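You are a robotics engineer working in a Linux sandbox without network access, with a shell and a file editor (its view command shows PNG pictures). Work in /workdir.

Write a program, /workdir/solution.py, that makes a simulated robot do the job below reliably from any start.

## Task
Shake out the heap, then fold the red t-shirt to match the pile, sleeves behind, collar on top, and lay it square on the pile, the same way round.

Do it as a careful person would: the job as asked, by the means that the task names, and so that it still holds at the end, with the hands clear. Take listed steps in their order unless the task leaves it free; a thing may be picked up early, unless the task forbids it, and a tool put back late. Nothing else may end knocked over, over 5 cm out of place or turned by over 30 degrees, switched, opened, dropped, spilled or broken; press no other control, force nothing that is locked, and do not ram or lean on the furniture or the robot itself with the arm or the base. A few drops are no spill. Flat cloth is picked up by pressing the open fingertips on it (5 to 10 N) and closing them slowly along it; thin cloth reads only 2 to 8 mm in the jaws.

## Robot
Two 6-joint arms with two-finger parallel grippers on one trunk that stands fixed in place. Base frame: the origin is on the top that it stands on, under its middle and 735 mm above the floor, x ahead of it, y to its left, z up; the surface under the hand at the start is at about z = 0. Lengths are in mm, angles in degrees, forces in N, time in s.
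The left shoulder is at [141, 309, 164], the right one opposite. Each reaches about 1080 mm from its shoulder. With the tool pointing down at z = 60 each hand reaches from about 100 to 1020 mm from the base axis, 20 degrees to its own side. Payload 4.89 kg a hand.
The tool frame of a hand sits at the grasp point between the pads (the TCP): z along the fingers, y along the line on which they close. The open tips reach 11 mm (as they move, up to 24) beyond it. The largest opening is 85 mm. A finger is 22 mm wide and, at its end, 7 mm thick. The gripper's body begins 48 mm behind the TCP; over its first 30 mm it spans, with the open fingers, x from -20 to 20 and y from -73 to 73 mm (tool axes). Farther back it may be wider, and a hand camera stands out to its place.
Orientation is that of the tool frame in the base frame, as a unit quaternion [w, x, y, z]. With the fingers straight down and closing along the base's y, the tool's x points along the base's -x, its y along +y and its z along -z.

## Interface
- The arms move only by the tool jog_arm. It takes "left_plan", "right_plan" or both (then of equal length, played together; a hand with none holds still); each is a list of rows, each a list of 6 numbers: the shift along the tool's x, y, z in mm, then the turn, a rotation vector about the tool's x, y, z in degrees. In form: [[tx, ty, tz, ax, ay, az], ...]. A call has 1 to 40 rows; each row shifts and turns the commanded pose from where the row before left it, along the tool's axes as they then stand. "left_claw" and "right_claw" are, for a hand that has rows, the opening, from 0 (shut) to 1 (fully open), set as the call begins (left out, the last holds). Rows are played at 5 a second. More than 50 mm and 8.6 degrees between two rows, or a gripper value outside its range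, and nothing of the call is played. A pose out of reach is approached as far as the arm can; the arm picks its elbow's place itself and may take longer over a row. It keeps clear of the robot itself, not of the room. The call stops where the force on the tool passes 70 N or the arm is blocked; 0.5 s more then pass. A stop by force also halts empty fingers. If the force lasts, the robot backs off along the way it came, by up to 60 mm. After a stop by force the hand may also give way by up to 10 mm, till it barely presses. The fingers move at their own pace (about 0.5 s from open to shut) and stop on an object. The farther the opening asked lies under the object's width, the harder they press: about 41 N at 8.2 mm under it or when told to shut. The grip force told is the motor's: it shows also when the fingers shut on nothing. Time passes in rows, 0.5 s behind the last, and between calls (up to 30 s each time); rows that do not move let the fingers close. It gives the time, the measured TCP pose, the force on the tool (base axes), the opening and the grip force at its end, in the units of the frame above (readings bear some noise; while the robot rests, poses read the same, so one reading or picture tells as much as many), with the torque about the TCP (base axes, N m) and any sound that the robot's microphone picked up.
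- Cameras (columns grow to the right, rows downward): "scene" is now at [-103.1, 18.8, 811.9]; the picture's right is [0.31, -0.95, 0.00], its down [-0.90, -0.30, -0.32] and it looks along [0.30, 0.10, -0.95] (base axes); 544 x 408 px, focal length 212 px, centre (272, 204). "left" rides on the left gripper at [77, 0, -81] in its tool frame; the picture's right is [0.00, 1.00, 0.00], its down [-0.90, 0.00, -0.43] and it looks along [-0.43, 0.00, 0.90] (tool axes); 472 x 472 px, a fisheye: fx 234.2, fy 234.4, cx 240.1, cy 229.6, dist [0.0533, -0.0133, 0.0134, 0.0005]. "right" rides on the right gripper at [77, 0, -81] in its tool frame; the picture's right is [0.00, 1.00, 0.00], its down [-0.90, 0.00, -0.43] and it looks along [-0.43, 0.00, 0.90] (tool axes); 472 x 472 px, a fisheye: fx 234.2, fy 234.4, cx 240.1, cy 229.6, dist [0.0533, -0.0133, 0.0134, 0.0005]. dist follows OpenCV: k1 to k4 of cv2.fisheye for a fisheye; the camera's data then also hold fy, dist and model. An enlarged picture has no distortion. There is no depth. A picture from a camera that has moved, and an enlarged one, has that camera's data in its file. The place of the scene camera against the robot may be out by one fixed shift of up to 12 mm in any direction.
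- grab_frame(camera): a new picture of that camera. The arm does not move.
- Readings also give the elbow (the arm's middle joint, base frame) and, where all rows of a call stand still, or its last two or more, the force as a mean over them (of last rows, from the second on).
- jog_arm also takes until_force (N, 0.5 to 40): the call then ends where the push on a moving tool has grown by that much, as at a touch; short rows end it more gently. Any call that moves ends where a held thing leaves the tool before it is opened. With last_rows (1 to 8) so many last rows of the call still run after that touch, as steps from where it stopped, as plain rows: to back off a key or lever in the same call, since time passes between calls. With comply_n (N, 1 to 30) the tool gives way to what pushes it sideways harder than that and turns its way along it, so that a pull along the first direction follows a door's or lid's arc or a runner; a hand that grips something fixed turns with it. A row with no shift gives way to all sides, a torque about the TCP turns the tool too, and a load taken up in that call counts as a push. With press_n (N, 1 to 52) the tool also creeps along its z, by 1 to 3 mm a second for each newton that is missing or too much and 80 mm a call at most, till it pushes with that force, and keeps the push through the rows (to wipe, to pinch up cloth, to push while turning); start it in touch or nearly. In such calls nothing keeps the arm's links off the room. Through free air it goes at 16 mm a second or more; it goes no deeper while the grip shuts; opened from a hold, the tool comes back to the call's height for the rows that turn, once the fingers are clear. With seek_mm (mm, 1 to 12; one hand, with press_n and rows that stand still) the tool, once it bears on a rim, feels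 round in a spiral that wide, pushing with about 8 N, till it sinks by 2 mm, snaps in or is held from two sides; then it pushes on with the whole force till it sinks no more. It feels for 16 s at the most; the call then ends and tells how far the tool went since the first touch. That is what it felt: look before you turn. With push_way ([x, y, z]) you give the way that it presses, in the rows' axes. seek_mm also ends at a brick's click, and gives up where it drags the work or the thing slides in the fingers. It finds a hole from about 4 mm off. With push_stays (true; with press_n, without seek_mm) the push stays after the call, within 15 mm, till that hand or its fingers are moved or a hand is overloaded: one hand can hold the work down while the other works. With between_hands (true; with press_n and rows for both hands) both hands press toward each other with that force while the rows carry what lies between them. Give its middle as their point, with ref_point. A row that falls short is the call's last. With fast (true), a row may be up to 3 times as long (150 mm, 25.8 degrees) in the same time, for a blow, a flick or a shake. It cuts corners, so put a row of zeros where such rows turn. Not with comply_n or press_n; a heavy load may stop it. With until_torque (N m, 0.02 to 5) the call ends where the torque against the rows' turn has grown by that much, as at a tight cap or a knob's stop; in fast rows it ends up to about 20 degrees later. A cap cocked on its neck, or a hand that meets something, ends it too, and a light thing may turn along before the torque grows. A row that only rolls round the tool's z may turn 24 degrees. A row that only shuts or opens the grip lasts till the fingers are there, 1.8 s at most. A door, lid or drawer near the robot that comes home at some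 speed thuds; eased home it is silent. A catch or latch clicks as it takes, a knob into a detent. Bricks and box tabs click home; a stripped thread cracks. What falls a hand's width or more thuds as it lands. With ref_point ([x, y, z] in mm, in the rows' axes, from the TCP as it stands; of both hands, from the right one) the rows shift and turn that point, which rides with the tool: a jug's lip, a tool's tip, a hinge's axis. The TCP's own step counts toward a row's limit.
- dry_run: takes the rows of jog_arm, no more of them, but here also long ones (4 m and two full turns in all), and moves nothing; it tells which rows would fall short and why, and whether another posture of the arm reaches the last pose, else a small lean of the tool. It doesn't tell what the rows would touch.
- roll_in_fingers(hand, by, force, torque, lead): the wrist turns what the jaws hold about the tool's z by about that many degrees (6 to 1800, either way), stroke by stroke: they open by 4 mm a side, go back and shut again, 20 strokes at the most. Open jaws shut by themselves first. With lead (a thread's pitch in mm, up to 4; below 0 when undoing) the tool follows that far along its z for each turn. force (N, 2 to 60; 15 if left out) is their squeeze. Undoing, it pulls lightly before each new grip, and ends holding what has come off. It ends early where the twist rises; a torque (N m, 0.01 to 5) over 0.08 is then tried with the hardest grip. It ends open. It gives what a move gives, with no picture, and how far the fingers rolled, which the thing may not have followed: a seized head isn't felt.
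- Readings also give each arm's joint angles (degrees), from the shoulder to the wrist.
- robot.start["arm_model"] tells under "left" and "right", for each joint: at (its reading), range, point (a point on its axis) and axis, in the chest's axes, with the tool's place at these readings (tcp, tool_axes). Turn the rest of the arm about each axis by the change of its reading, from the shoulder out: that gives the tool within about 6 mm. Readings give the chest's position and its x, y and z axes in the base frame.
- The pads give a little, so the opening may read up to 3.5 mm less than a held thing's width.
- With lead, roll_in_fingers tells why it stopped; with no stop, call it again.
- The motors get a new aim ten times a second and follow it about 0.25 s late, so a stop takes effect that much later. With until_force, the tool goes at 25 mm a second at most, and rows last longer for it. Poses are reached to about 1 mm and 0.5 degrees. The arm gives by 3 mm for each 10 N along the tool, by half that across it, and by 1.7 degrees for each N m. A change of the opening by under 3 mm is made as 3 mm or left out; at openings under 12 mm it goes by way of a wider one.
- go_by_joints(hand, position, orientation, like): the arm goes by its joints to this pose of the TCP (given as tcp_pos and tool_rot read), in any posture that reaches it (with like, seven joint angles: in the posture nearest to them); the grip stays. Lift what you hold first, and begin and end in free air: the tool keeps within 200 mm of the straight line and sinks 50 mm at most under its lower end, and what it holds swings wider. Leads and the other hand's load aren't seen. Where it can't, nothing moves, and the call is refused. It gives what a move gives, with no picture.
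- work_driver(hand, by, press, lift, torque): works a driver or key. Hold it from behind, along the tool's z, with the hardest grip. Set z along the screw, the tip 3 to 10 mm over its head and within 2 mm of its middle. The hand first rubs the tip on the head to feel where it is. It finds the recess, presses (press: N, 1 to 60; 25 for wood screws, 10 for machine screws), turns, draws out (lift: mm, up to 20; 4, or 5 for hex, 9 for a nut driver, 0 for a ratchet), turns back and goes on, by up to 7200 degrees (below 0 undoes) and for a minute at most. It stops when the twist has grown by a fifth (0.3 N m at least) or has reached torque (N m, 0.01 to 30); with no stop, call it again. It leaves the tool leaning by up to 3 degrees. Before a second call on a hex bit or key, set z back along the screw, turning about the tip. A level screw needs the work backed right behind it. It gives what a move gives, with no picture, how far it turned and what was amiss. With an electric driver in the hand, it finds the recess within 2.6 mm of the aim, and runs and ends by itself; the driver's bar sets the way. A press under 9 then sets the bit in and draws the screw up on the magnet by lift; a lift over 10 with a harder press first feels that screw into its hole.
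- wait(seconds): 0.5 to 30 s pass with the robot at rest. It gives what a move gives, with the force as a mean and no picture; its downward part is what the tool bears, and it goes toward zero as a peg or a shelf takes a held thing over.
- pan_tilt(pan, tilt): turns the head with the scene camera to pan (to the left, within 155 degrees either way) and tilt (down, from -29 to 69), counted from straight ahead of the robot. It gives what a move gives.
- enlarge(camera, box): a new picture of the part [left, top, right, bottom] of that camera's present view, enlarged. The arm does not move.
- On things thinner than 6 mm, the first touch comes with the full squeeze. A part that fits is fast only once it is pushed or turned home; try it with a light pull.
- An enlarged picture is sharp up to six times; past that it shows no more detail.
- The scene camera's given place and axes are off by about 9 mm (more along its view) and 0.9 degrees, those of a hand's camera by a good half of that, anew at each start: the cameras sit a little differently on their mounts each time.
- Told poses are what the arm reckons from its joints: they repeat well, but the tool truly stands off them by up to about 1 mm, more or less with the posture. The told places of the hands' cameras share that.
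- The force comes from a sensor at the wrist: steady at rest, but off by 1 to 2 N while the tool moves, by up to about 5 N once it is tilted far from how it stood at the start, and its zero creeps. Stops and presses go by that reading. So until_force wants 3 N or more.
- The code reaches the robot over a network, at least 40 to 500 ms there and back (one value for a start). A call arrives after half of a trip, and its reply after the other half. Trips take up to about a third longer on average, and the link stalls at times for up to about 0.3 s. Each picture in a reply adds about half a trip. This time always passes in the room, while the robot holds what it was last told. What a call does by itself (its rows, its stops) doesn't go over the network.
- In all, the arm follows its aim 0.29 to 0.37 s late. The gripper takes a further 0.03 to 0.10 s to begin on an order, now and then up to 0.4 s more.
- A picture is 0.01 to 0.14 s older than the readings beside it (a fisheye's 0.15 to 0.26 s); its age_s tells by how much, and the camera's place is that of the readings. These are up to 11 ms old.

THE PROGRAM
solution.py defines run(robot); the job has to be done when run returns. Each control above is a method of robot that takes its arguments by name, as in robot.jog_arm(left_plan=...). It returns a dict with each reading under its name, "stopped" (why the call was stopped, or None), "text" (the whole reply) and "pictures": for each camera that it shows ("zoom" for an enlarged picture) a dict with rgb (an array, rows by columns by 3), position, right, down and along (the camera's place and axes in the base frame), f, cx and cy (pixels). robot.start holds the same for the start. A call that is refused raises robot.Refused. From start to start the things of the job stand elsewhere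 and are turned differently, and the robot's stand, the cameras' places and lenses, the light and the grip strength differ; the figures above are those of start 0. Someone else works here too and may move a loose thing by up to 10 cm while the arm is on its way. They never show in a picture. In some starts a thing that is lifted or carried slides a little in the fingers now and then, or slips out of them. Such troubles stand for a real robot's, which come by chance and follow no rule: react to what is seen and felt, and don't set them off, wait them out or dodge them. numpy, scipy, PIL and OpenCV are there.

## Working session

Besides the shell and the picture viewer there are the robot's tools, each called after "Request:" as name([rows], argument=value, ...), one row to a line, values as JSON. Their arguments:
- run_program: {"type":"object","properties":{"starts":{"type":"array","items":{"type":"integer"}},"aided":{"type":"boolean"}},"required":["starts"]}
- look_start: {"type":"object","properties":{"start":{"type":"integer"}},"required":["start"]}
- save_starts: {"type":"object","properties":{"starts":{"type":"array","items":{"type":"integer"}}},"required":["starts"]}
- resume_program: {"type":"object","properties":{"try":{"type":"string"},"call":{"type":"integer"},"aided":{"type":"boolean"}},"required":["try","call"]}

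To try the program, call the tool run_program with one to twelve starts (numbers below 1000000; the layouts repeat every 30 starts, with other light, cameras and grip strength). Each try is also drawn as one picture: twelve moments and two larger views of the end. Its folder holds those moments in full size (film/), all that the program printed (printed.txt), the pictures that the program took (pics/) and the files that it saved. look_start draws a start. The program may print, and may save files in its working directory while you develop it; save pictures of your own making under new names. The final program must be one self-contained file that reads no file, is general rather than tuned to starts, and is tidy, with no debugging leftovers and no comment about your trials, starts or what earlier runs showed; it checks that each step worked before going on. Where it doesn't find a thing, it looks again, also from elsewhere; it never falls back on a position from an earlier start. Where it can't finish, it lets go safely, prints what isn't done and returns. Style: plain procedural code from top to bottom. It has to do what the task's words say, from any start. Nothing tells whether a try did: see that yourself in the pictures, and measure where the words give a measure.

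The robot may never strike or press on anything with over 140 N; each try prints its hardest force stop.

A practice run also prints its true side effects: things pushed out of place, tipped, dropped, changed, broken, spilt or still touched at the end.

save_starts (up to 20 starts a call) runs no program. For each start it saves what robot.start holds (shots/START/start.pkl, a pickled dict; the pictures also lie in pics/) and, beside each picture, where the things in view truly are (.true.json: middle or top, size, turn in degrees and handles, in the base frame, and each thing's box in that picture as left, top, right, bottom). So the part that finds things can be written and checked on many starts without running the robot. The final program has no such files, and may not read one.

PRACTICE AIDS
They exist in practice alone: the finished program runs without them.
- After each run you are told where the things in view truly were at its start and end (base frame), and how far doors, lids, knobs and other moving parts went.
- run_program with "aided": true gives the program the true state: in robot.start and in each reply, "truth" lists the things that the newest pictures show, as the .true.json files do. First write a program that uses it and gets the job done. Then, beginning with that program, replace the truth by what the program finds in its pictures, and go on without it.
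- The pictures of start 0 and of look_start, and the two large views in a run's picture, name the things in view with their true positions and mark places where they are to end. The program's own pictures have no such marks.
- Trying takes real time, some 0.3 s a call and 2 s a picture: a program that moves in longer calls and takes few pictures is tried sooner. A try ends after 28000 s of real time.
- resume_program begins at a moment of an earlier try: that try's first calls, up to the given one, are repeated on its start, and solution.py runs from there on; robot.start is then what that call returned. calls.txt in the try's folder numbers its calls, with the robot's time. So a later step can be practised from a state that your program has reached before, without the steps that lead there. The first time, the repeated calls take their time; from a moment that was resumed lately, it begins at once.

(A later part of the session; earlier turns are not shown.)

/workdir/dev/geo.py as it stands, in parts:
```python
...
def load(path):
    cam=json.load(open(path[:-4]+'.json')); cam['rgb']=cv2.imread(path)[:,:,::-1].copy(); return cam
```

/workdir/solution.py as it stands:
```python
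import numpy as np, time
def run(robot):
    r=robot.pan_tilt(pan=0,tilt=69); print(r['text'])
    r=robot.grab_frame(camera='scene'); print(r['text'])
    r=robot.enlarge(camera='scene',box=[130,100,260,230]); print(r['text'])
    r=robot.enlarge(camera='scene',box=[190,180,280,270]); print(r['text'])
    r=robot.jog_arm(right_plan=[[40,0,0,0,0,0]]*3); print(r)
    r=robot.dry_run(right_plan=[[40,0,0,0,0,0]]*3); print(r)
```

View /tmp/t.png

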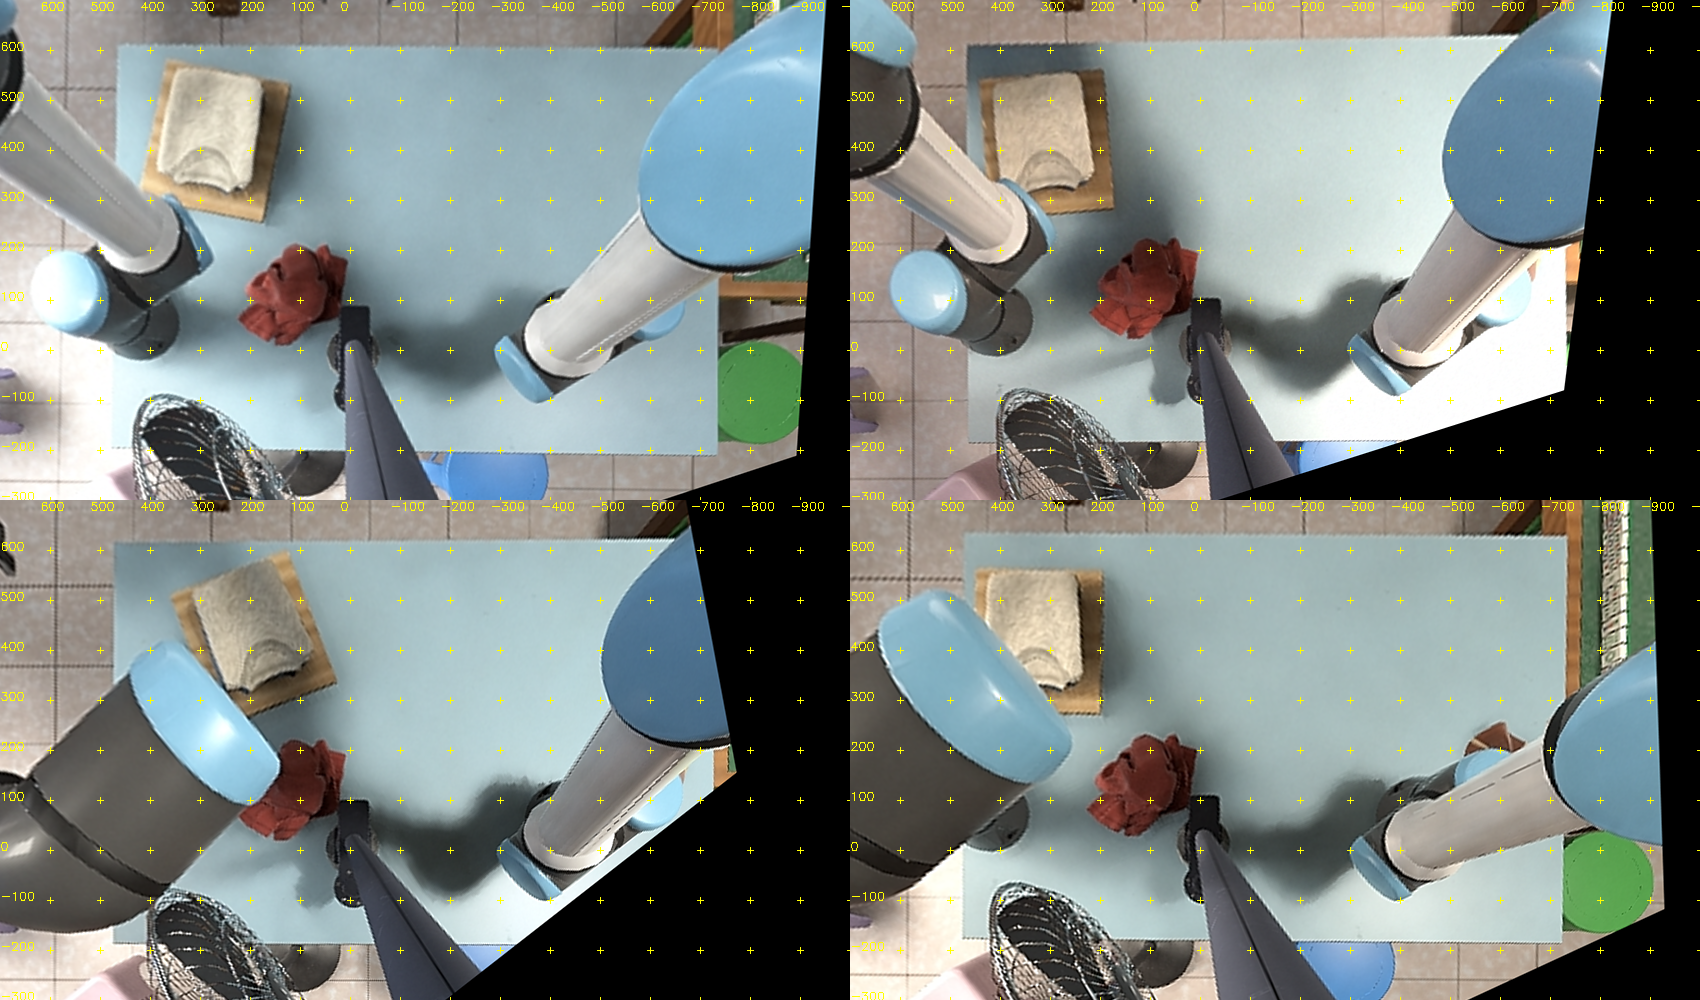

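Request:
run_program(starts=[0], aided=true)

```text
start 0: the program ran to its end; ended at 4 s after 6 calls; force stops 0; side effects: none; picture: runs/004_start0/film.png
truly, at the start (base frame, mm): red t-shirt middle [117.0, 111.0, 32.0], its own corners (two of the hem, then the upper outer ends) [[196.0, 115.0, 1.0], [124.0, 106.0, 1.0], [68.0, 209.0, 1.0], [172.0, 34.0, 1.0]], the middle of its top edge [33.0, 133.0, 5.0], 21% lying open; folded cream t-shirt middle [419.0, 274.0, 41.0], turned 81.0 degrees; folded blue t-shirt middle [422.0, 287.0, 20.0], turned 78.0 degrees; linen board middle [421.0, 278.0, 5.0], turned 79.0 degrees
truly, at the end (base frame, mm): red t-shirt middle [117.0, 111.0, 32.0], its own corners (two of the hem, then the upper outer ends) [[196.0, 115.0, 1.0], [124.0, 106.0, 1.0], [68.0, 209.0, 1.0], [172.0, 34.0, 1.0]], the middle of its top edge [33.0, 133.0, 5.0], 21% lying open; folded cream t-shirt middle [419.0, 274.0, 41.0], turned 81.0 degrees; folded blue t-shirt middle [422.0, 287.0, 20.0], turned 78.0 degrees; linen board middle [421.0, 278.0, 5.0], turned 79.0 degrees
[0.0, 0.0, 1.0]]\nhead pan, tilt: [0.1, 68.9]", 'time': 3.5, 'left_tcp_pos': [526.2, 594.4, 262.2], 'left_tool_rot': [0.0, 0.001, 1.0, 0.0], 'left_force': [0.2, -0.3, 0.2], 'left_moment': [0.04, 0.03, -0.01], 'left_gripper_width': 85.1, 'left_grasp_force': 0.0, 'left_joint angles': [-36.2, -0.5, 0.0, 103.0, 102.5, 90.0, -36.2], 'left_elbow': [61.0, 412.0, 589.0], 'right_tcp_pos': [354.6, 5.7, 245.9], 'right_tool_rot': [0.002, 0.001, 1.0, 0.0], 'right_force': [0.4, -0.4, 0.4], 'right_moment': [0.07, 0.06, -0.01], 'right_gripper_width': 85.1, 'right_grasp_force': 0.0, 'right_joint angles': [40.4, 2.8, 0.0, 102.1, 105.1, 90.1, 40.4], 'right_elbow':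 [71.1, -400.9, 589.1], "right joints allow a turn about the tool's z of": [130.0, -210.0], 'chest position': [0.1, 0.0, 164.0], 'chest axes': [[1.0, 0.0, 0.0], [0.0, 1.0, 0.0], [0.0, 0.0, 1.0]], 'head pan, tilt': [0.1, 68.9], 'truth': [{'name': 'red t-shirt', 'centre': [117.0, 111.0, 32.0], 'corners': [[19.0, 155.0, 2.0], [188.0, 11.0, 4.0], [218.0, 60.0, 4.0], [69.0, 228.0, 8.0]], 'top_z': 111.0, 'own_corners': [[196.0, 115.0, 1.0], [124.0, 106.0, 1.0], [68.0, 209.0, 1.0], [172.0, 34.0, 1.0]], 'lies_open': 0.21, 'neck': [33.0, 133.0, 5.0]}, {'name': 'folded cream t-shirt', 'centre': [419.0, 274.0, 41.0], 'size': [189.0, 229.0, 21.0], 'yaw': 81.0, 'tilt': 0, 'foot_top_z': [31.0, 52.0]}, {'name': 'folded blue t-shirt', 'centre': [422.0, 287.0, 20.0], 'size': [189.0, 229.0, 21.0], 'yaw': 78.0, 'tilt': 0, 'foot_top_z': [8.0, 32.0]}, {'name': 'linen board', 'centre': [421.0, 278.0, 5.0], 'size': [250.0, 280.0, 10.0], 'yaw': 79.0, 'tilt': 0, 'foot_top_z': [0.0, 10.0]}], 'pictures': {}}
{'stopped': None, 'text': 'every row is in reach', 'every row is in reach': '', 'truth': [{'name': 'red t-shirt', 'centre': [117.0, 111.0, 32.0], 'corners': [[19.0, 155.0, 2.0], [188.0, 11.0, 4.0], [218.0, 60.0, 4.0], [69.0, 228.0, 8.0]], 'top_z': 111.0, 'own_corners': [[196.0, 115.0, 1.0], [124.0, 106.0, 1.0], [68.0, 209.0, 1.0], [172.0, 34.0, 1.0]], 'lies_open': 0.21, 'neck': [33.0, 133.0, 5.0]}, {'name': 'folded cream t-shirt', 'centre': [419.0, 274.0, 41.0], 'size': [189.0, 229.0, 21.0], 'yaw': 81.0, 'tilt': 0, 'foot_top_z': [31.0, 52.0]}, {'name': 'folded blue t-shirt', 'centre': [422.0, 287.0, 20.0], 'size': [189.0, 229.0, 21.0], 'yaw': 78.0, 'tilt': 0, 'foot_top_z': [8.0, 32.0]}, {'name': 'linen board', 'centre': [421.0, 278.0, 5.0], 'size': [250.0, 280.0, 10.0], 'yaw': 79.0, 'tilt': 0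, 'foot_top_z': [0.0, 10.0]}], 'pictures': {}}
```

```bash
cd /workdir; ls -R runs/004_start0; cat runs/004_start0/calls.txt; head -c 2500 runs/004_start0/printed.txt; cat runs/004_start0/pics/*zoom*.json
```

```text
runs/004_start0:
calls.txt
film
film.png
pics
printed.txt
solution.py

runs/004_start0/film:
00_0s.png
01_0s.png
02_0s.png
03_1s.png
04_1s.png
05_1s.png
06_1s.png
07_1s.png
08_1s.png
09_4s.png
10_4s.png
11_4s.png

runs/004_start0/pics:
000_left.json
000_left.png
000_right.json
000_right.png
000_scene.json
000_scene.png
002_scene.json
002_scene.png
003_zoom.json
003_zoom.png
004_zoom.json
004_zoom.png
1 1.3 s pan_tilt
2 1.5 s grab_frame
3 1.7 s enlarge
4 2.0 s enlarge
5 3.5 s jog_arm
6 3.7 s dry_run
time: 1.3
left_tcp_pos: [526.2, 594.6, 262.3]
left_tool_rot: [0.0, 0.0, 1.0, 0.0]
left_force: [-0.1, -0.1, 0.1]
left_moment: [0.01, -0.01, 0.0]
left_gripper_width: 85.1
left_grasp_force: 0.1
left_joint angles: [-36.2, -0.5, 0.0, 103.0, 102.5, 90.0, -36.2]
left_elbow: [61.0, 412.0, 589.0]
right_tcp_pos: [474.7, 5.8, 246.3]
right_tool_rot: [0.0, 0.0, 1.0, 0.0]
right_force: [0.2, 0.1, 0.0]
right_moment: [-0.01, 0.03, 0.0]
right_gripper_width: 85.1
right_grasp_force: 0.0
right_joint angles: [32.7, 13.3, 0.0, 89.9, 103.2, 90.0, 32.8]
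right_elbow: [137.8, -360.9, 578.0]
chest position: [0.1, 0.0, 164.0]
chest axes: [[1.0, 0.0, 0.0], [0.0, 1.0, 0.0], [0.0, 0.0, 1.0]]
head pan, tilt: [0.1, 68.9]
taken
3.14 times; it has an f, cx and cy of its own
4.53 times; it has an f, cx and cy of its own
{'stopped': None, 'text': "time: 3.5\nleft_tcp_pos: [526.2, 594.4, 262.2]\nleft_tool_rot: [0.0, 0.001, 1.0, 0.0]\nleft_force: [0.2, -0.3, 0.2]\nleft_moment: [0.04, 0.03, -0.01]\nleft_gripper_width: 85.1\nleft_grasp_force: 0.0\nleft_joint angles: [-36.2, -0.5, 0.0, 103.0, 102.5, 90.0, -36.2]\nleft_elbow: [61.0, 412.0, 589.0]\nright_tcp_pos: [354.6, 5.7, 245.9]\nright_tool_rot: [0.002, 0.001, 1.0, 0.0]\nright_force: [0.4, -0.4, 0.4]\nright_moment: [0.07, 0.06, -0.01]\nright_gripper_width: 85.1\nright_grasp_force: 0.0\nright_joint angles: [40.4, 2.8, 0.0, 102.1, 105.1, 90.1, 40.4]\nright_elbow: [71.1, -400.9, 589.1]\nright joints allow a turn about the tool's z of: [130.0, -210.0]\nchest position: [0.1, 0.0, 164.0]\nchest axes: [[1.0, 0.0, 0.0], [0.0, 1.0, 0.0], [0.0, 0.0, 1.0]]\nhead pan, tilt: [0.1, 68.9]", 'time': 3.5, 'left_tcp_pos': [526.2, 594.4, 262.2], 'left_tool_rot': [0.0, 0.001, 1.0, 0.0], 'left_force': [0.2, -0.3, 0.2], 'left_moment': [0.04, 0.03, -0.01], 'left_gripper_width': 85.1, 'left_grasp_force': 0.0, 'left_joint angles': [-36.2, -0.5, 0.0, 103.0, 102.5, 90.0, -36.2], 'left_elbow': [61.0, 412.0, 589.0], 'right_tcp_pos': [354.6, 5.7, 245.9], 'right_tool_rot': [0.002, 0.001, 1.0, 0.0], 'right_force': [0.4, -0.4, 0.4], 'right_moment': [0.07, 0.06, -0.01], 'right_gripper_width': 85.1, 'right_grasp_force': 0.0, 'right_joint angles': [40.4, 2.8, 0.0, 102.1, 105.1, 90.1, 40.4], 'right_elbow': [71.1, -400.9, 589.1], "right joints allow a turn about the tool's z of": [130.0, -210.0], 'chest position': [0.1, 0.0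, 164.0], 'chest axes': [[1.0, 0.0, 0.0], [0.0, 1.0, 0.0], [0.0, 0.0, 1.0]], 'head pan, tilt': [0.1, 68.9], 'truth': [{'name': 'red t-shirt', 'centre': [117.0, 111{"position": [-95.3, 0.1, 814.9], "right": [0.0014, -1.0, 0.0], "down": [-0.9327, -0.0013, -0.3607], "along": [0.3607, 0.0005, -0.9327], "f": 665.9, "cx": 513.7, "cy": 326.4, "age_s": 0.017}{"position": [-95.3, 0.1, 814.9], "right": [0.0014, -1.0, 0.0], "down": [-0.9327, -0.0013, -0.3607], "along": [0.3607, 0.0005, -0.9327], "f": 961.9, "cx": 439.7, "cy": 108.8, "age_s": 0.035}
```

View /workdir/runs/004_start0/film.png

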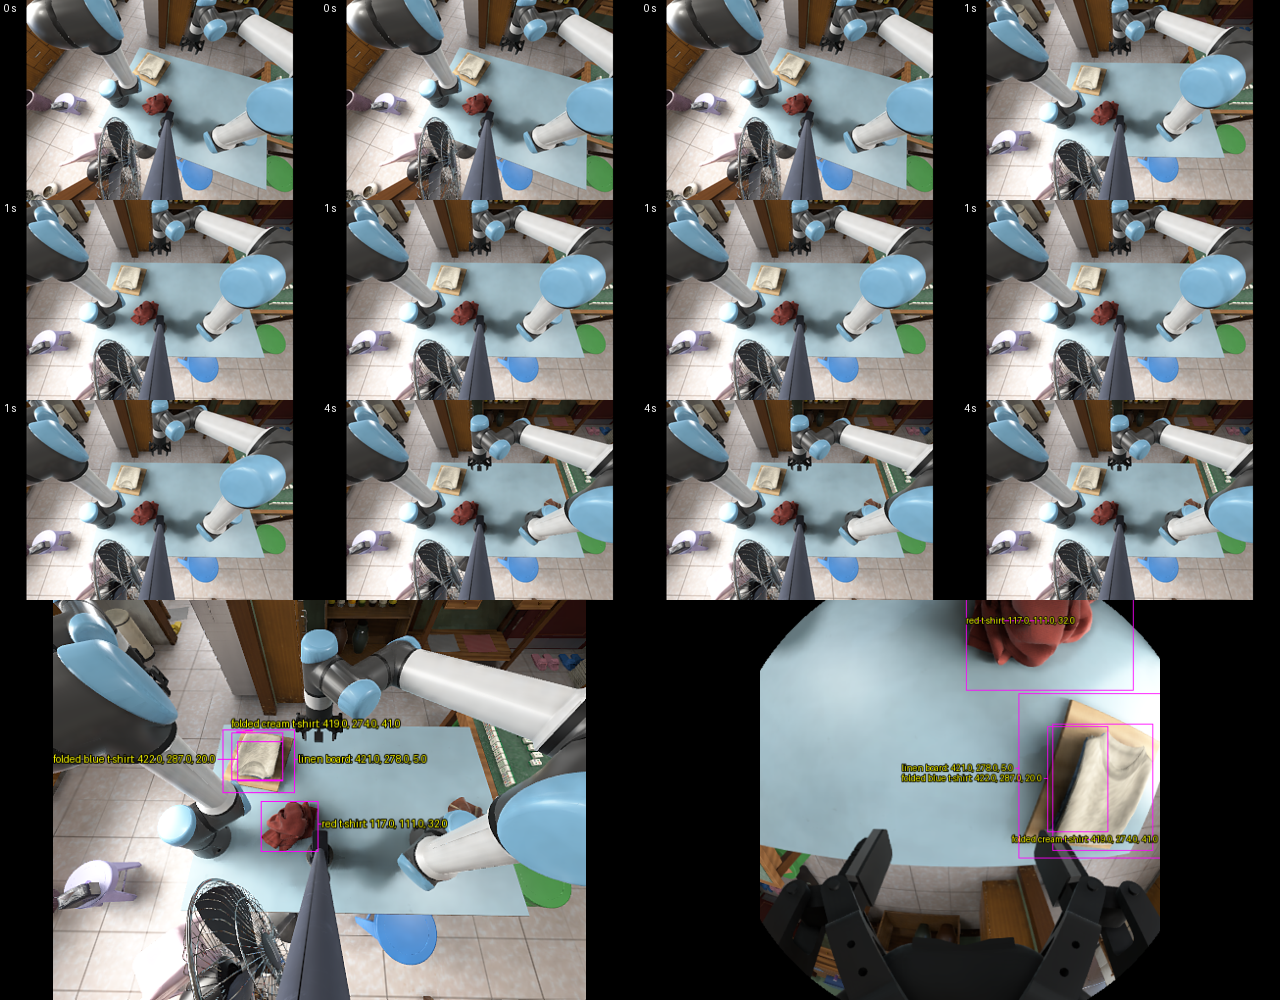

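```bash
cd /workdir; python3 -c "
import cv2,numpy as np
a=cv2.imread('runs/004_start0/pics/003_zoom.png');b=cv2.imread('runs/004_start0/pics/004_zoom.png');print(a.shape,b.shape)
cv2.imwrite('/tmp/t.png',cv2.resize(np.hstack([a,b]),None,fx=2,fy=2,interpolation=cv2.INTER_CUBIC))"
```

```text
(408, 544, 3) (408, 544, 3)
```

View /tmp/t.png

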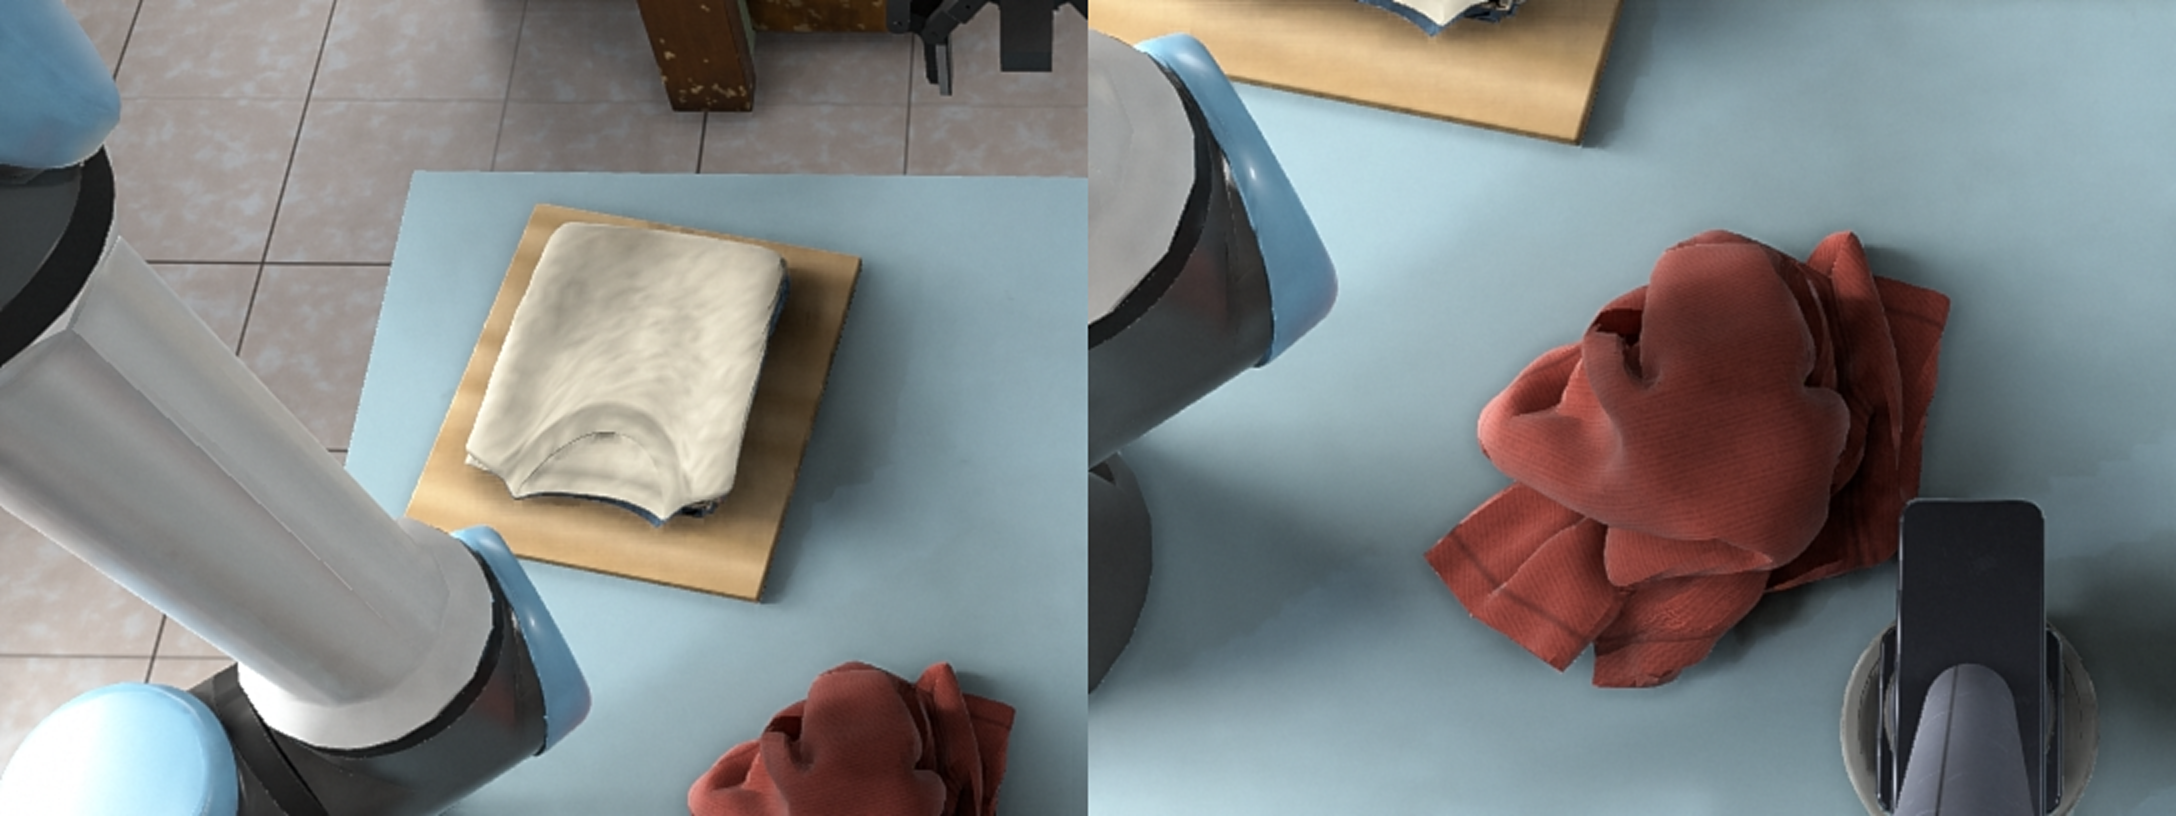

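```bash
cd /workdir; cat > dev/lib0.py <<'EOF'
import time
import numpy as np, cv2
from scipy.spatial.transform import Rotation as Rot
S={}
def keep(r):
    if 'left_tcp_pos' in r: S['r']=r
    if r.get('stopped'): print('   stopped:',r['stopped'])
    return r
def pose(h):
    r=S['r']; w,x,y,z=r[h+'_tool_rot']
    return np.array(r[h+'_tcp_pos'],float),Rot.from_quat([x,y,z,w])
def down(yaw=0,pitch=0,roll=0):
    # yaw about base z; pitch>0 points the fingers ahead
    return Rot.from_euler('z',yaw,degrees=True)*Rot.from_euler('x',roll,degrees=True)*Rot.from_euler('y',180-pitch,degrees=True)
def play(robot,paths,claws=None,**kw):
    n=max(len(p) for p in paths.values())
    paths={h:list(p)+[p[-1]]*(n-len(p)) for h,p in paths.items()}
    last={h:pose(h) for h in paths}
    for a in range(0,n,40):
        args=dict(kw)
        for h,p in paths.items():
            rows=[]; p0,R0=last[h]
            for p1,R1 in p[a:a+40]:
                p1=np.asarray(p1,float)
                rows.append([float(v) for v in np.r_[R0.inv().apply(p1-p0),np.degrees((R0.inv()*R1).as_rotvec())]])
                p0,R0=p1,R1
            last[h]=(p0,R0); args[h+'_plan']=rows
            if claws and h in claws: args[h+'_claw']=claws[h]
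        r=keep(robot.jog_arm(**args))
        if r['stopped']: break
    return r
def line(a,b,n):
    (p0,R0),(p1,R1)=a,b; v=(R0.inv()*R1).as_rotvec(); p0=np.asarray(p0,float);p1=np.asarray(p1,float)
    return [(p0+(p1-p0)*t,R0*Rot.from_rotvec(v*t)) for t in np.arange(1,n+1)/n]
def move(robot,claws=None,step=48,opts={},**goals):
    goals={h:(g if isinstance(g,list) else [g]) for h,g in goals.items()}
    m=max(len(g) for g in goals.values())
    cur={h:pose(h) for h in goals}; paths={h:[] for h in goals}
    for k in range(m):
        nx={h:g[min(k,len(g)-1)] for h,g in goals.items()}
        n=max(1,max(int(np.ceil(max(np.linalg.norm(np.asarray(nx[h][0])-cur[h][0])/step,np.degrees((cur[h][1].inv()*nx[h][1]).magnitude())/8.3))) for h in goals))
        for h in goals: paths[h]+=line(cur[h],nx[h],n); cur[h]=(np.asarray(nx[h][0],float),nx[h][1])
    r=play(robot,paths,claws,**opts)
    for h in goals:
        e=np.linalg.norm(pose(h)[0]-cur[h][0])
        if e>5 and not opts: print('   short',h,round(e),pose(h)[0],cur[h][0])
    return r
def grip(robot,n=4,opts={},**claws):
    a=dict(opts)
    for h,c in claws.items(): a[h+'_plan']=[[0]*6]*n; a[h+'_claw']=c
    return keep(robot.jog_arm(**a))
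def show(tag=''):
    r=S['r']
    print(f"{tag} t={r['time']} real={time.time()-S.setdefault('t0',time.time()):.0f}",*[f"{h[0]}:{r[h+'_tcp_pos']} F{r[h+'_force']} w{r[h+'_gripper_width']} g{r[h+'_grasp_force']}" for h in ('left','right')])
def truth():
    for t in S['r'].get('truth',[]):
        if 'red' in t['name']: print('   truth',{k:v for k,v in t.items() if k!='name'})
def snap(robot,cam='scene',box=None):
    r=robot.grab_frame(camera=cam) if box is None else robot.enlarge(camera=cam,box=[int(b) for b in box])
    if 'truth' in r: S['r']['truth']=r['truth']
    return r['pictures'][cam if box is None else 'zoom']
EOF
cat > dev/e1.py <<'EOF'
def run(robot):
    keep(robot.start); show('start')
    keep(robot.pan_tilt(pan=0,tilt=60))
    move(robot,left=[((300,300,300),down(-30)),((140,120,200),down(-30))],right=((400,-500,300),down(0))); show('above')
    snap(robot,'left')
    move(robot,left=((140,120,50),down(-30)),step=30); show('down')
    grip(robot,left=0); show('shut')
    move(robot,left=[((160,120,350),down(-30)),((380,-100,560),down(-30))]); show('up')
    snap(robot); truth()
    keep(robot.wait(seconds=2)); show('wait')
    snap(robot); truth()
    snap(robot,'left')
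EOF
cat dev/lib0.py dev/e1.py > solution.py
```

```text
(no output)
```

Request:
run_program(starts=[0], aided=true)

```text
start 0: the program ran to its end; ended at 13 s after 10 calls; force stops 0; side effects: fan is still touched; picture: runs/005_start0/film.png
truly, at the start (base frame, mm): red t-shirt middle [117.0, 111.0, 32.0], its own corners (two of the hem, then the upper outer ends) [[196.0, 115.0, 1.0], [124.0, 106.0, 1.0], [68.0, 209.0, 1.0], [172.0, 34.0, 1.0]], the middle of its top edge [33.0, 133.0, 5.0], 21% lying open; folded cream t-shirt middle [419.0, 274.0, 41.0], turned 81.0 degrees; folded blue t-shirt middle [422.0, 287.0, 20.0], turned 78.0 degrees; linen board middle [421.0, 278.0, 5.0], turned 79.0 degrees
truly, at the end (base frame, mm): red t-shirt middle [117.0, 111.0, 32.0], its own corners (two of the hem, then the upper outer ends) [[196.0, 115.0, 1.0], [124.0, 106.0, 1.0], [68.0, 209.0, 1.0], [172.0, 34.0, 1.0]], the middle of its top edge [33.0, 133.0, 5.0], 21% lying open; folded cream t-shirt middle [419.0, 274.0, 41.0], turned 81.0 degrees; folded blue t-shirt middle [422.0, 287.0, 20.0], turned 78.0 degrees; linen board middle [421.0, 278.0, 5.0], turned 79.0 degrees
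start t=0.0 real=-0 l:[526.2, 594.6, 262.3] F[0.0, 0.0, 0.0] w85.1 g0.0 r:[474.7, 5.8, 246.3] F[0.0, 0.0, 0.0] w85.1 g0.1
   stopped: stopped in row 11 (left hand): the arm was blocked; the commanded pose is now the measured one
   short left 329 [348.9 354.7 296.7] [140. 120. 200.]
   short right 89 [ 412.2 -412.4  289.6] [ 400. -500.  300.]
above t=5.0 real=5 l:[348.9, 354.7, 296.7] F[-0.4, -0.1, -0.3] w85.1 g0.1 r:[412.2, -412.4, 289.6] F[-0.1, -0.9, 0.5] w85.1 g0.1
   stopped: stopped in row 3 (left hand): the arm was blocked (upper arm on something outside); the commanded pose is now the measured one
   short left 386 [342.2 347.  287.5] [140. 120.  50.]
down t=6.3 real=8 l:[342.2, 347.0, 287.5] F[-0.2, -0.5, 0.0] w85.1 g0.0 r:[412.2, -412.4, 289.5] F[0.2, -0.6, 0.6] w85.1 g0.0
shut t=8.5 real=11 l:[342.2, 347.0, 287.8] F[-0.1, 0.0, 0.3] w0.0 g33.1 r:[412.3, -412.4, 289.5] F[0.0, -0.8, 0.4] w85.1 g0.0
   stopped: stopped in row 2 (left hand): the arm was blocked (upper arm on something outside); the commanded pose is now the measured one
   short left 520 [339.3 341.8 288.2] [ 380. -100.  560.]
up t=9.6 real=13 l:[339.3, 341.8, 288.2] F[0.3, -0.5, -0.4] w0.0 g32.9 r:[412.2, -412.4, 289.6] F[0.0, -0.7, 0.5] w85.1 g0.1
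   truth {'centre': [117.0, 111.0, 32.0], 'corners': [[19.0, 155.0, 2.0], [188.0, 11.0, 4.0], [218.0, 60.0, 4.0], [69.0, 228.0, 8.0]], 'top_z': 111.0, 'own_corners': [[196.0, 115.0, 1.0], [124.0, 106.0, 1.0], [68.0, 209.0, 1.0], [172.0, 34.0, 1.0]], 'lies_open': 0.21, 'neck': [33.0, 133.0, 5.0]}
wait t=12.5 real=17 l:[339.3, 341.7, 288.0] F[-0.1, -0.2, -0.2] w0.0 g33.0 r:[412.2, -412.4, 289.5] F[0.3, -0.6, 0.5] w85.1 g0.0
   truth {'centre': [117.0, 111.0, 32.0], 'corners': [[19.0, 155.0, 2.0], [188.0, 11.0, 4.0], [218.0, 60.0, 4.0], [69.0, 228.0, 8.0]], 'top_z': 111.0, 'own_corners': [[196.0, 115.0, 1.0], [124.0, 106.0, 1.0], [68.0, 209.0, 1.0], [172.0, 34.0, 1.0]], 'lies_open': 0.21, 'neck': [33.0, 133.0, 5.0]}
```

View /workdir/runs/005_start0/film.png

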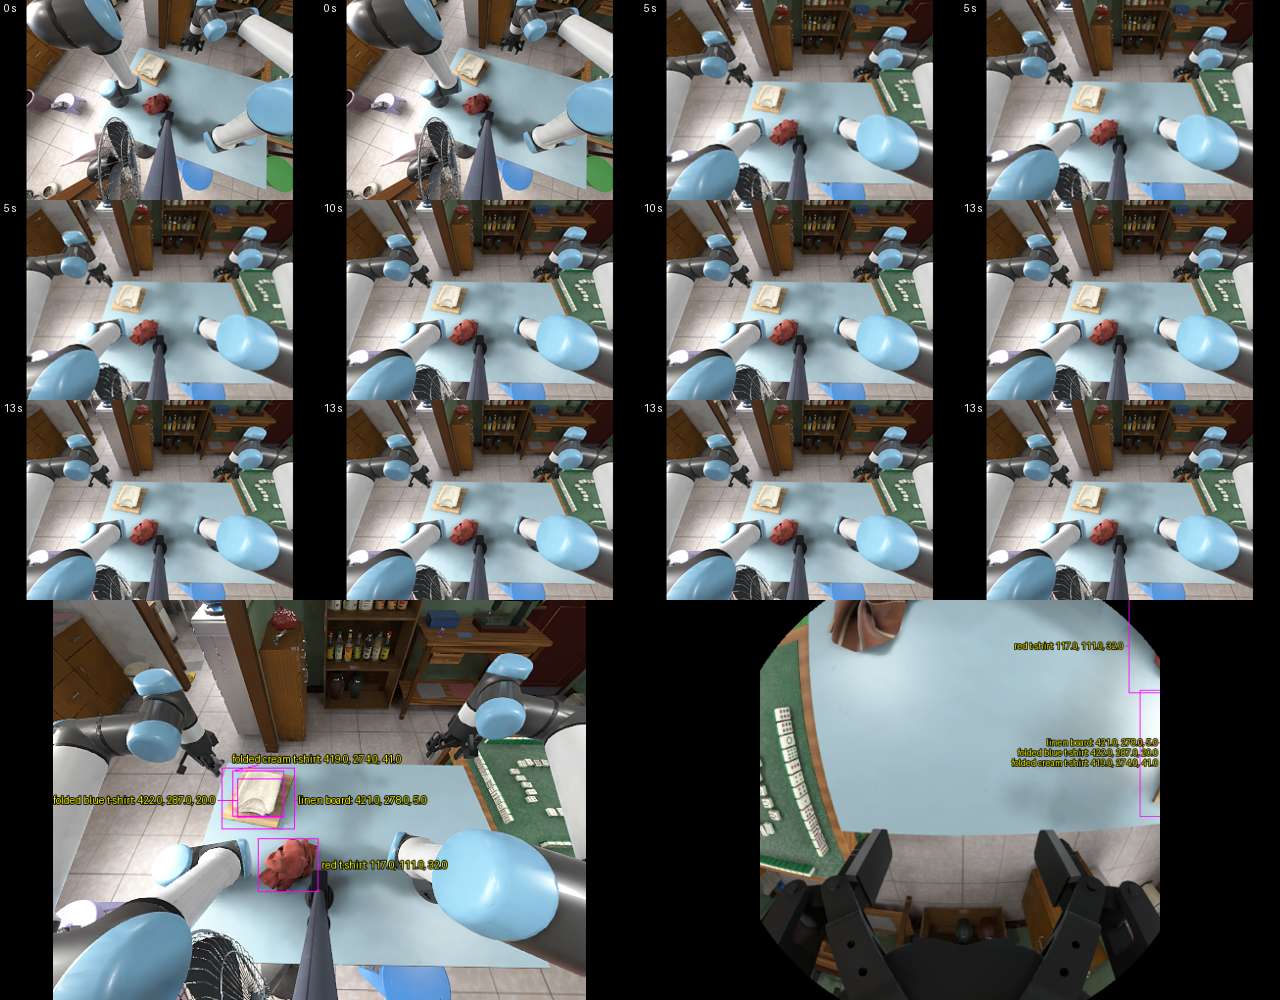

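```bash
cd /workdir; cat > dev/kin.py <<'EOF'
import numpy as np, pickle
from scipy.spatial.transform import Rotation as Rot
from scipy.optimize import least_squares
M=pickle.load(open('/workdir/shots/0/start.pkl','rb'))['arm_model']
def fk(h,q):
    m=M[h]; pts=np.array(m['point']+[m['tcp']],float); ax=np.array(m['axis'],float); T=np.array(m['tool_axes']).T
    for i in range(7):
        if i==2: continue
        R=Rot.from_rotvec(ax[i]/np.linalg.norm(ax[i])*np.radians(q[i]-m['at'][i])).as_matrix()
        pts[i+1:]=(pts[i+1:]-pts[i])@R.T+pts[i]; ax[i+1:]=ax[i+1:]@R.T; T=R@T
    return pts+[0,0,164],T,ax
def ik(h,p,R,q0=None):
    q0=np.array(M[h]['at'] if q0 is None else q0,float); R=R.as_matrix()
    def f(q):
        pts,T,_=fk(h,q); return np.r_[pts[-1]-p,200*Rot.from_matrix(T@R.T).as_rotvec(),q[2]]
    s=least_squares(f,q0); return s.x,np.linalg.norm(s.fun)
def down(yaw=0,pitch=0,roll=0):
    return Rot.from_euler('z',yaw,degrees=True)*Rot.from_euler('x',roll,degrees=True)*Rot.from_euler('y',180-pitch,degrees=True)
if __name__=='__main__':
    np.set_printoptions(precision=0,suppress=True)
    for p in [(348.9,354.7,296.7),(342.2,347.0,287.5),(339.3,341.8,288.2),(422.8,457.6,312),(408,450.7,275),(334.7,508.4,289.9),(140,120,50),(140,120,200),(250,150,20),(300,0,20),(400,250,60),(300,250,60),(300,250,200),(300,350,60),(400,100,500)]:
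        q,e=ik('left',np.array(p),down(-25)); pts,_,_=fk('left',q); print(p,q,round(e),'shoulder',pts[1],'elbow',pts[3])
    for p in [(140,120,50),(140,120,200),(250,-300,20),(200,-200,20),(300,-500,20),(400,280,60),(520,380,60)]:
        q,e=ik('right',np.array(p),down(25)); pts,_,_=fk('right',q); print(p,q,round(e),'shoulder',pts[1],'elbow',pts[3],pts[4],pts[5])
EOF
python3 dev/kin.py
```

```text
(348.9, 354.7, 296.7) [-14. -32.  -0. 120.  88.  90. -39.] 0 shoulder [ 94. 286. 164.] elbow [-159.  358.  523.]
(342.2, 347.0, 287.5) [-13. -33.  -0. 122.  89.  90. -38.] 0 shoulder [ 91. 285. 164.] elbow [-166.  361.  519.]
(339.3, 341.8, 288.2) [-12. -33.   0. 122.  88.  90. -37.] 0 shoulder [ 88. 285. 164.] elbow [-168.  365.  518.]
(422.8, 457.6, 312) [-27. -21.   0. 112.  91.  90. -52.] 0 shoulder [124. 298. 164.] elbow [-72. 343. 561.]
(408, 450.7, 275) [-28. -23.  -0. 119.  95.  90. -53.] 0 shoulder [124. 298. 164.] elbow [-85. 336. 555.]
(334.7, 508.4, 289.9) [-45. -34.  -0. 122.  88.  90. -70.] 0 shoulder [158. 323. 164.] elbow [-101.  247.  517.]
(140, 120, 50) [ 50. -12.  -0. 149. 137.  90.  24.] 0 shoulder [-45. 330. 164.] elbow [ -1. 480. 580.]
(140, 120, 200) [ 50. -28.  -0. 132. 104.  90.  24.] 0 shoulder [-45. 330. 164.] elbow [-75. 567. 539.]
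(250, 150, 20) [ 31.  -2.  -0. 148. 146.  90.   6.] 0 shoulder [-11. 302. 164.] elbow [ 44. 422. 589.]
(300, 0, 20) [ 44.  17.   0. 125. 142.  90.  19.] 0 shoulder [-36. 321. 164.] elbow [144. 329. 571.]
(400, 250, 60) [  6.  -2.  -0. 139. 137.  90. -19.] 0 shoulder [ 46. 283. 164.] elbow [ 48. 414. 589.]
(300, 250, 60) [  8. -17.   0. 150. 133.  90. -17.] 0 shoulder [ 40. 283. 164.] elbow [-63. 431. 571.]
(300, 250, 200) [  8. -31.   0. 134. 103.  90. -17.] 0 shoulder [ 40. 283. 164.] elbow [-160.  445.  527.]
(300, 350, 60) [-16. -28.   0. 155. 127.  90. -41.] 0 shoulder [ 98. 287. 164.] elbow [-132.  357.  538.]
(400, 100, 500) [27. -2. -0. 69. 67. 90.  2.] 0 shoulder [ -2. 297. 164.] elbow [ 45. 420. 589.]
(140, 120, 50) [ 67.  20.  -0. 114. 134.  90.  42.] 0 shoulder [ -67. -367.  164.] elbow [ 110. -283.  563.] [219. -21. 292.] [102.  28. 292.]
(140, 120, 200) [ 67.   9.   0. 103. 111.  90.  42.] 0 shoulder [ -67. -367.  164.] elbow [  78. -358.  584.] [219. -21. 442.] [102.  28. 442.]
(250, -300, 20) [ -4. -27.   0. 163. 136.  90. -29.] 0 shoulder [  70. -282.  164.] elbow [-133. -398.  542.] [ 141. -419.  262.] [ 150. -292.  262.]
(200, -200, 20) [ 27. -16.   0. 158. 143.  90.   2.] 0 shoulder [  -2. -297.  164.] elbow [ -46. -465.  573.] [ 168. -358.  262.] [ 111. -245.  262.]
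(300, -500, 20) [-50. -18.   0. 159. 141.  90. -75.] 0 shoulder [ 166. -332.  164.] elbow [ -17. -316.  569.] [ 138. -504.  262.] [ 236. -423.  262.]
(400, 280, 60) [ 54.  46.   0.  67. 113.  90.  29.] 0 shoulder [ -52. -339.  164.] elbow [ 234. -167.  458.] [444. 125. 302.] [341. 199. 302.]
(520, 380, 60) [52. 80. -0. -0. 81. 90. 27.] 5 shoulder [ -48. -334.  164.] elbow [314. -87. 235.] [554. 217. 300.] [454. 295. 300.]
```

```bash
cd /workdir; cat > dev/e1.py <<'EOF'
def run(robot):
    keep(robot.start); show('start')
    keep(robot.pan_tilt(pan=0,tilt=60))
    move(robot,left=[((520,300,300),down(-20)),((400,80,280),down(-40)),((200,60,220),down(-60)),((140,120,200),down(-60))],right=((400,-560,300),down(0))); show('above')
    snap(robot,'left'); snap(robot,'right'); snap(robot)
    move(robot,left=((125,120,50),down(-60)),step=30); show('down')
    grip(robot,left=0); show('shut')
    move(robot,left=[((200,60,330),down(-60)),((380,-150,560),down(-60))]); show('up')
    snap(robot); truth()
    keep(robot.wait(seconds=2)); show('wait')
    snap(robot); truth()
    snap(robot,'left')
    snap(robot,'scene',[200,50,420,270])
EOF
cat dev/lib0.py dev/e1.py > solution.py
```

```text
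(no output)
```

Request:
run_program(starts=[0], aided=true)

```text
start 0: the program ran to its end; ended at 21 s after 13 calls; force stops 0; side effects: child tee is still touched; picture: runs/006_start0/film.png
truly, at the start (base frame, mm): red t-shirt middle [117.0, 111.0, 32.0], its own corners (two of the hem, then the upper outer ends) [[196.0, 115.0, 1.0], [124.0, 106.0, 1.0], [68.0, 209.0, 1.0], [172.0, 34.0, 1.0]], the middle of its top edge [33.0, 133.0, 5.0], 21% lying open; folded cream t-shirt middle [419.0, 274.0, 41.0], turned 81.0 degrees; folded blue t-shirt middle [422.0, 287.0, 20.0], turned 78.0 degrees; linen board middle [421.0, 278.0, 5.0], turned 79.0 degrees
truly, at the end (base frame, mm): red t-shirt middle [374.0, -144.0, 487.0], its own corners (two of the hem, then the upper outer ends) [[423.0, -160.0, 436.0], [380.0, -146.0, 490.0], [344.0, -59.0, 434.0], [429.0, -201.0, 360.0]], the middle of its top edge [328.0, -122.0, 408.0], 14% lying open
truly, parts that move: floor fan vanes turns from 0 (shut) to 180 (open) degrees: 0 at the start, 0 to 0 on the way, 0 at the end
start t=0.0 real=-0 l:[526.2, 594.6, 262.3] F[0.0, 0.0, 0.0] w85.1 g0.0 r:[474.7, 5.8, 246.3] F[0.0, 0.0, 0.0] w85.1 g0.1
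above t=7.1 real=7 l:[138.7, 120.9, 199.0] F[-0.1, -0.4, 0.1] w85.1 g0.1 r:[400.0, -559.6, 299.7] F[-0.3, 0.0, 0.5] w85.1 g0.1
down t=9.7 real=20 l:[124.9, 120.7, 50.5] F[0.0, -0.4, 0.8] w85.1 g0.3 r:[400.0, -559.6, 299.7] F[0.0, 0.0, 0.8] w85.1 g0.0
shut t=13.2 real=55 l:[124.7, 120.1, 50.9] F[-0.4, -0.2, 2.6] w12.6 g38.4 r:[400.0, -559.7, 299.7] F[-0.1, 0.0, 0.5] w85.1 g0.1
   short left 19 [ 370.6 -140.1  546.3] [ 380. -150.  560.]
up t=17.2 real=100 l:[370.6, -140.1, 546.3] F[-0.6, 0.1, -0.3] w12.6 g37.6 r:[400.0, -559.7, 299.7] F[-0.1, -0.3, 0.3] w85.1 g0.0
   truth {'centre': [375.0, -145.0, 487.0], 'corners': [[296.0, -104.0, 460.0], [393.0, -235.0, 392.0], [470.0, -160.0, 434.0], [374.0, -52.0, 469.0]], 'top_z': 572.0, 'own_corners': [[423.0, -160.0, 436.0], [380.0, -146.0, 490.0], [344.0, -59.0, 434.0], [433.0, -205.0, 360.0]], 'lies_open': 0.14, 'neck': [329.0, -123.0, 407.0]}
wait t=20.3 real=133 l:[370.5, -140.0, 546.7] F[-0.6, -0.2, -0.6] w12.6 g37.7 r:[400.0, -559.6, 299.7] F[-0.2, -0.2, 0.3] w85.1 g0.2
   truth {'centre': [374.0, -144.0, 487.0], 'corners': [[296.0, -104.0, 461.0], [380.0, -234.0, 395.0], [469.0, -159.0, 433.0], [374.0, -52.0, 469.0]], 'top_z': 573.0, 'own_corners': [[423.0, -160.0, 436.0], [380.0, -146.0, 490.0], [344.0, -59.0, 434.0], [429.0, -201.0, 360.0]], 'lies_open': 0.14, 'neck': [328.0, -122.0, 408.0]}
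```

```bash
cd /workdir; cat > dev/mont.py <<'EOF'
import sys,glob,cv2,numpy as np,os
def mont(files,out='/tmp/t.png',cols=3,w=544,h=472):
    ims=[]
    for f in files:
        a=cv2.imread(f); s=min(w/a.shape[1],h/a.shape[0]); a=cv2.resize(a,None,fx=s,fy=s,interpolation=cv2.INTER_AREA if s<1 else cv2.INTER_CUBIC)
        b=np.zeros((h,w,3),np.uint8); b[:a.shape[0],:a.shape[1]]=a[:h,:w]
        cv2.putText(b,os.path.basename(f)[:-4],(3,14),0,0.5,(0,0,0),3);cv2.putText(b,os.path.basename(f)[:-4],(3,14),0,0.5,(0,255,255),1); ims.append(b)
    cols=min(cols,len(ims))
    while len(ims)%cols: ims.append(np.zeros_like(ims[0]))
    cv2.imwrite(out,np.vstack([np.hstack(ims[i:i+cols]) for i in range(0,len(ims),cols)]))
if __name__=='__main__':
    import argparse
    p=argparse.ArgumentParser(); p.add_argument('files',nargs='+'); p.add_argument('-c',type=int,default=3); p.add_argument('-w',type=int,default=544); p.add_argument('-H',type=int,default=408); p.add_argument('-o',default='/tmp/t.png')
    a=p.parse_args(); mont([f for f in a.files if '/000_' not in f],a.o,a.c,a.w,a.H)
EOF
python3 dev/mont.py runs/006_start0/pics/*.png
```

```text
(no output)
```

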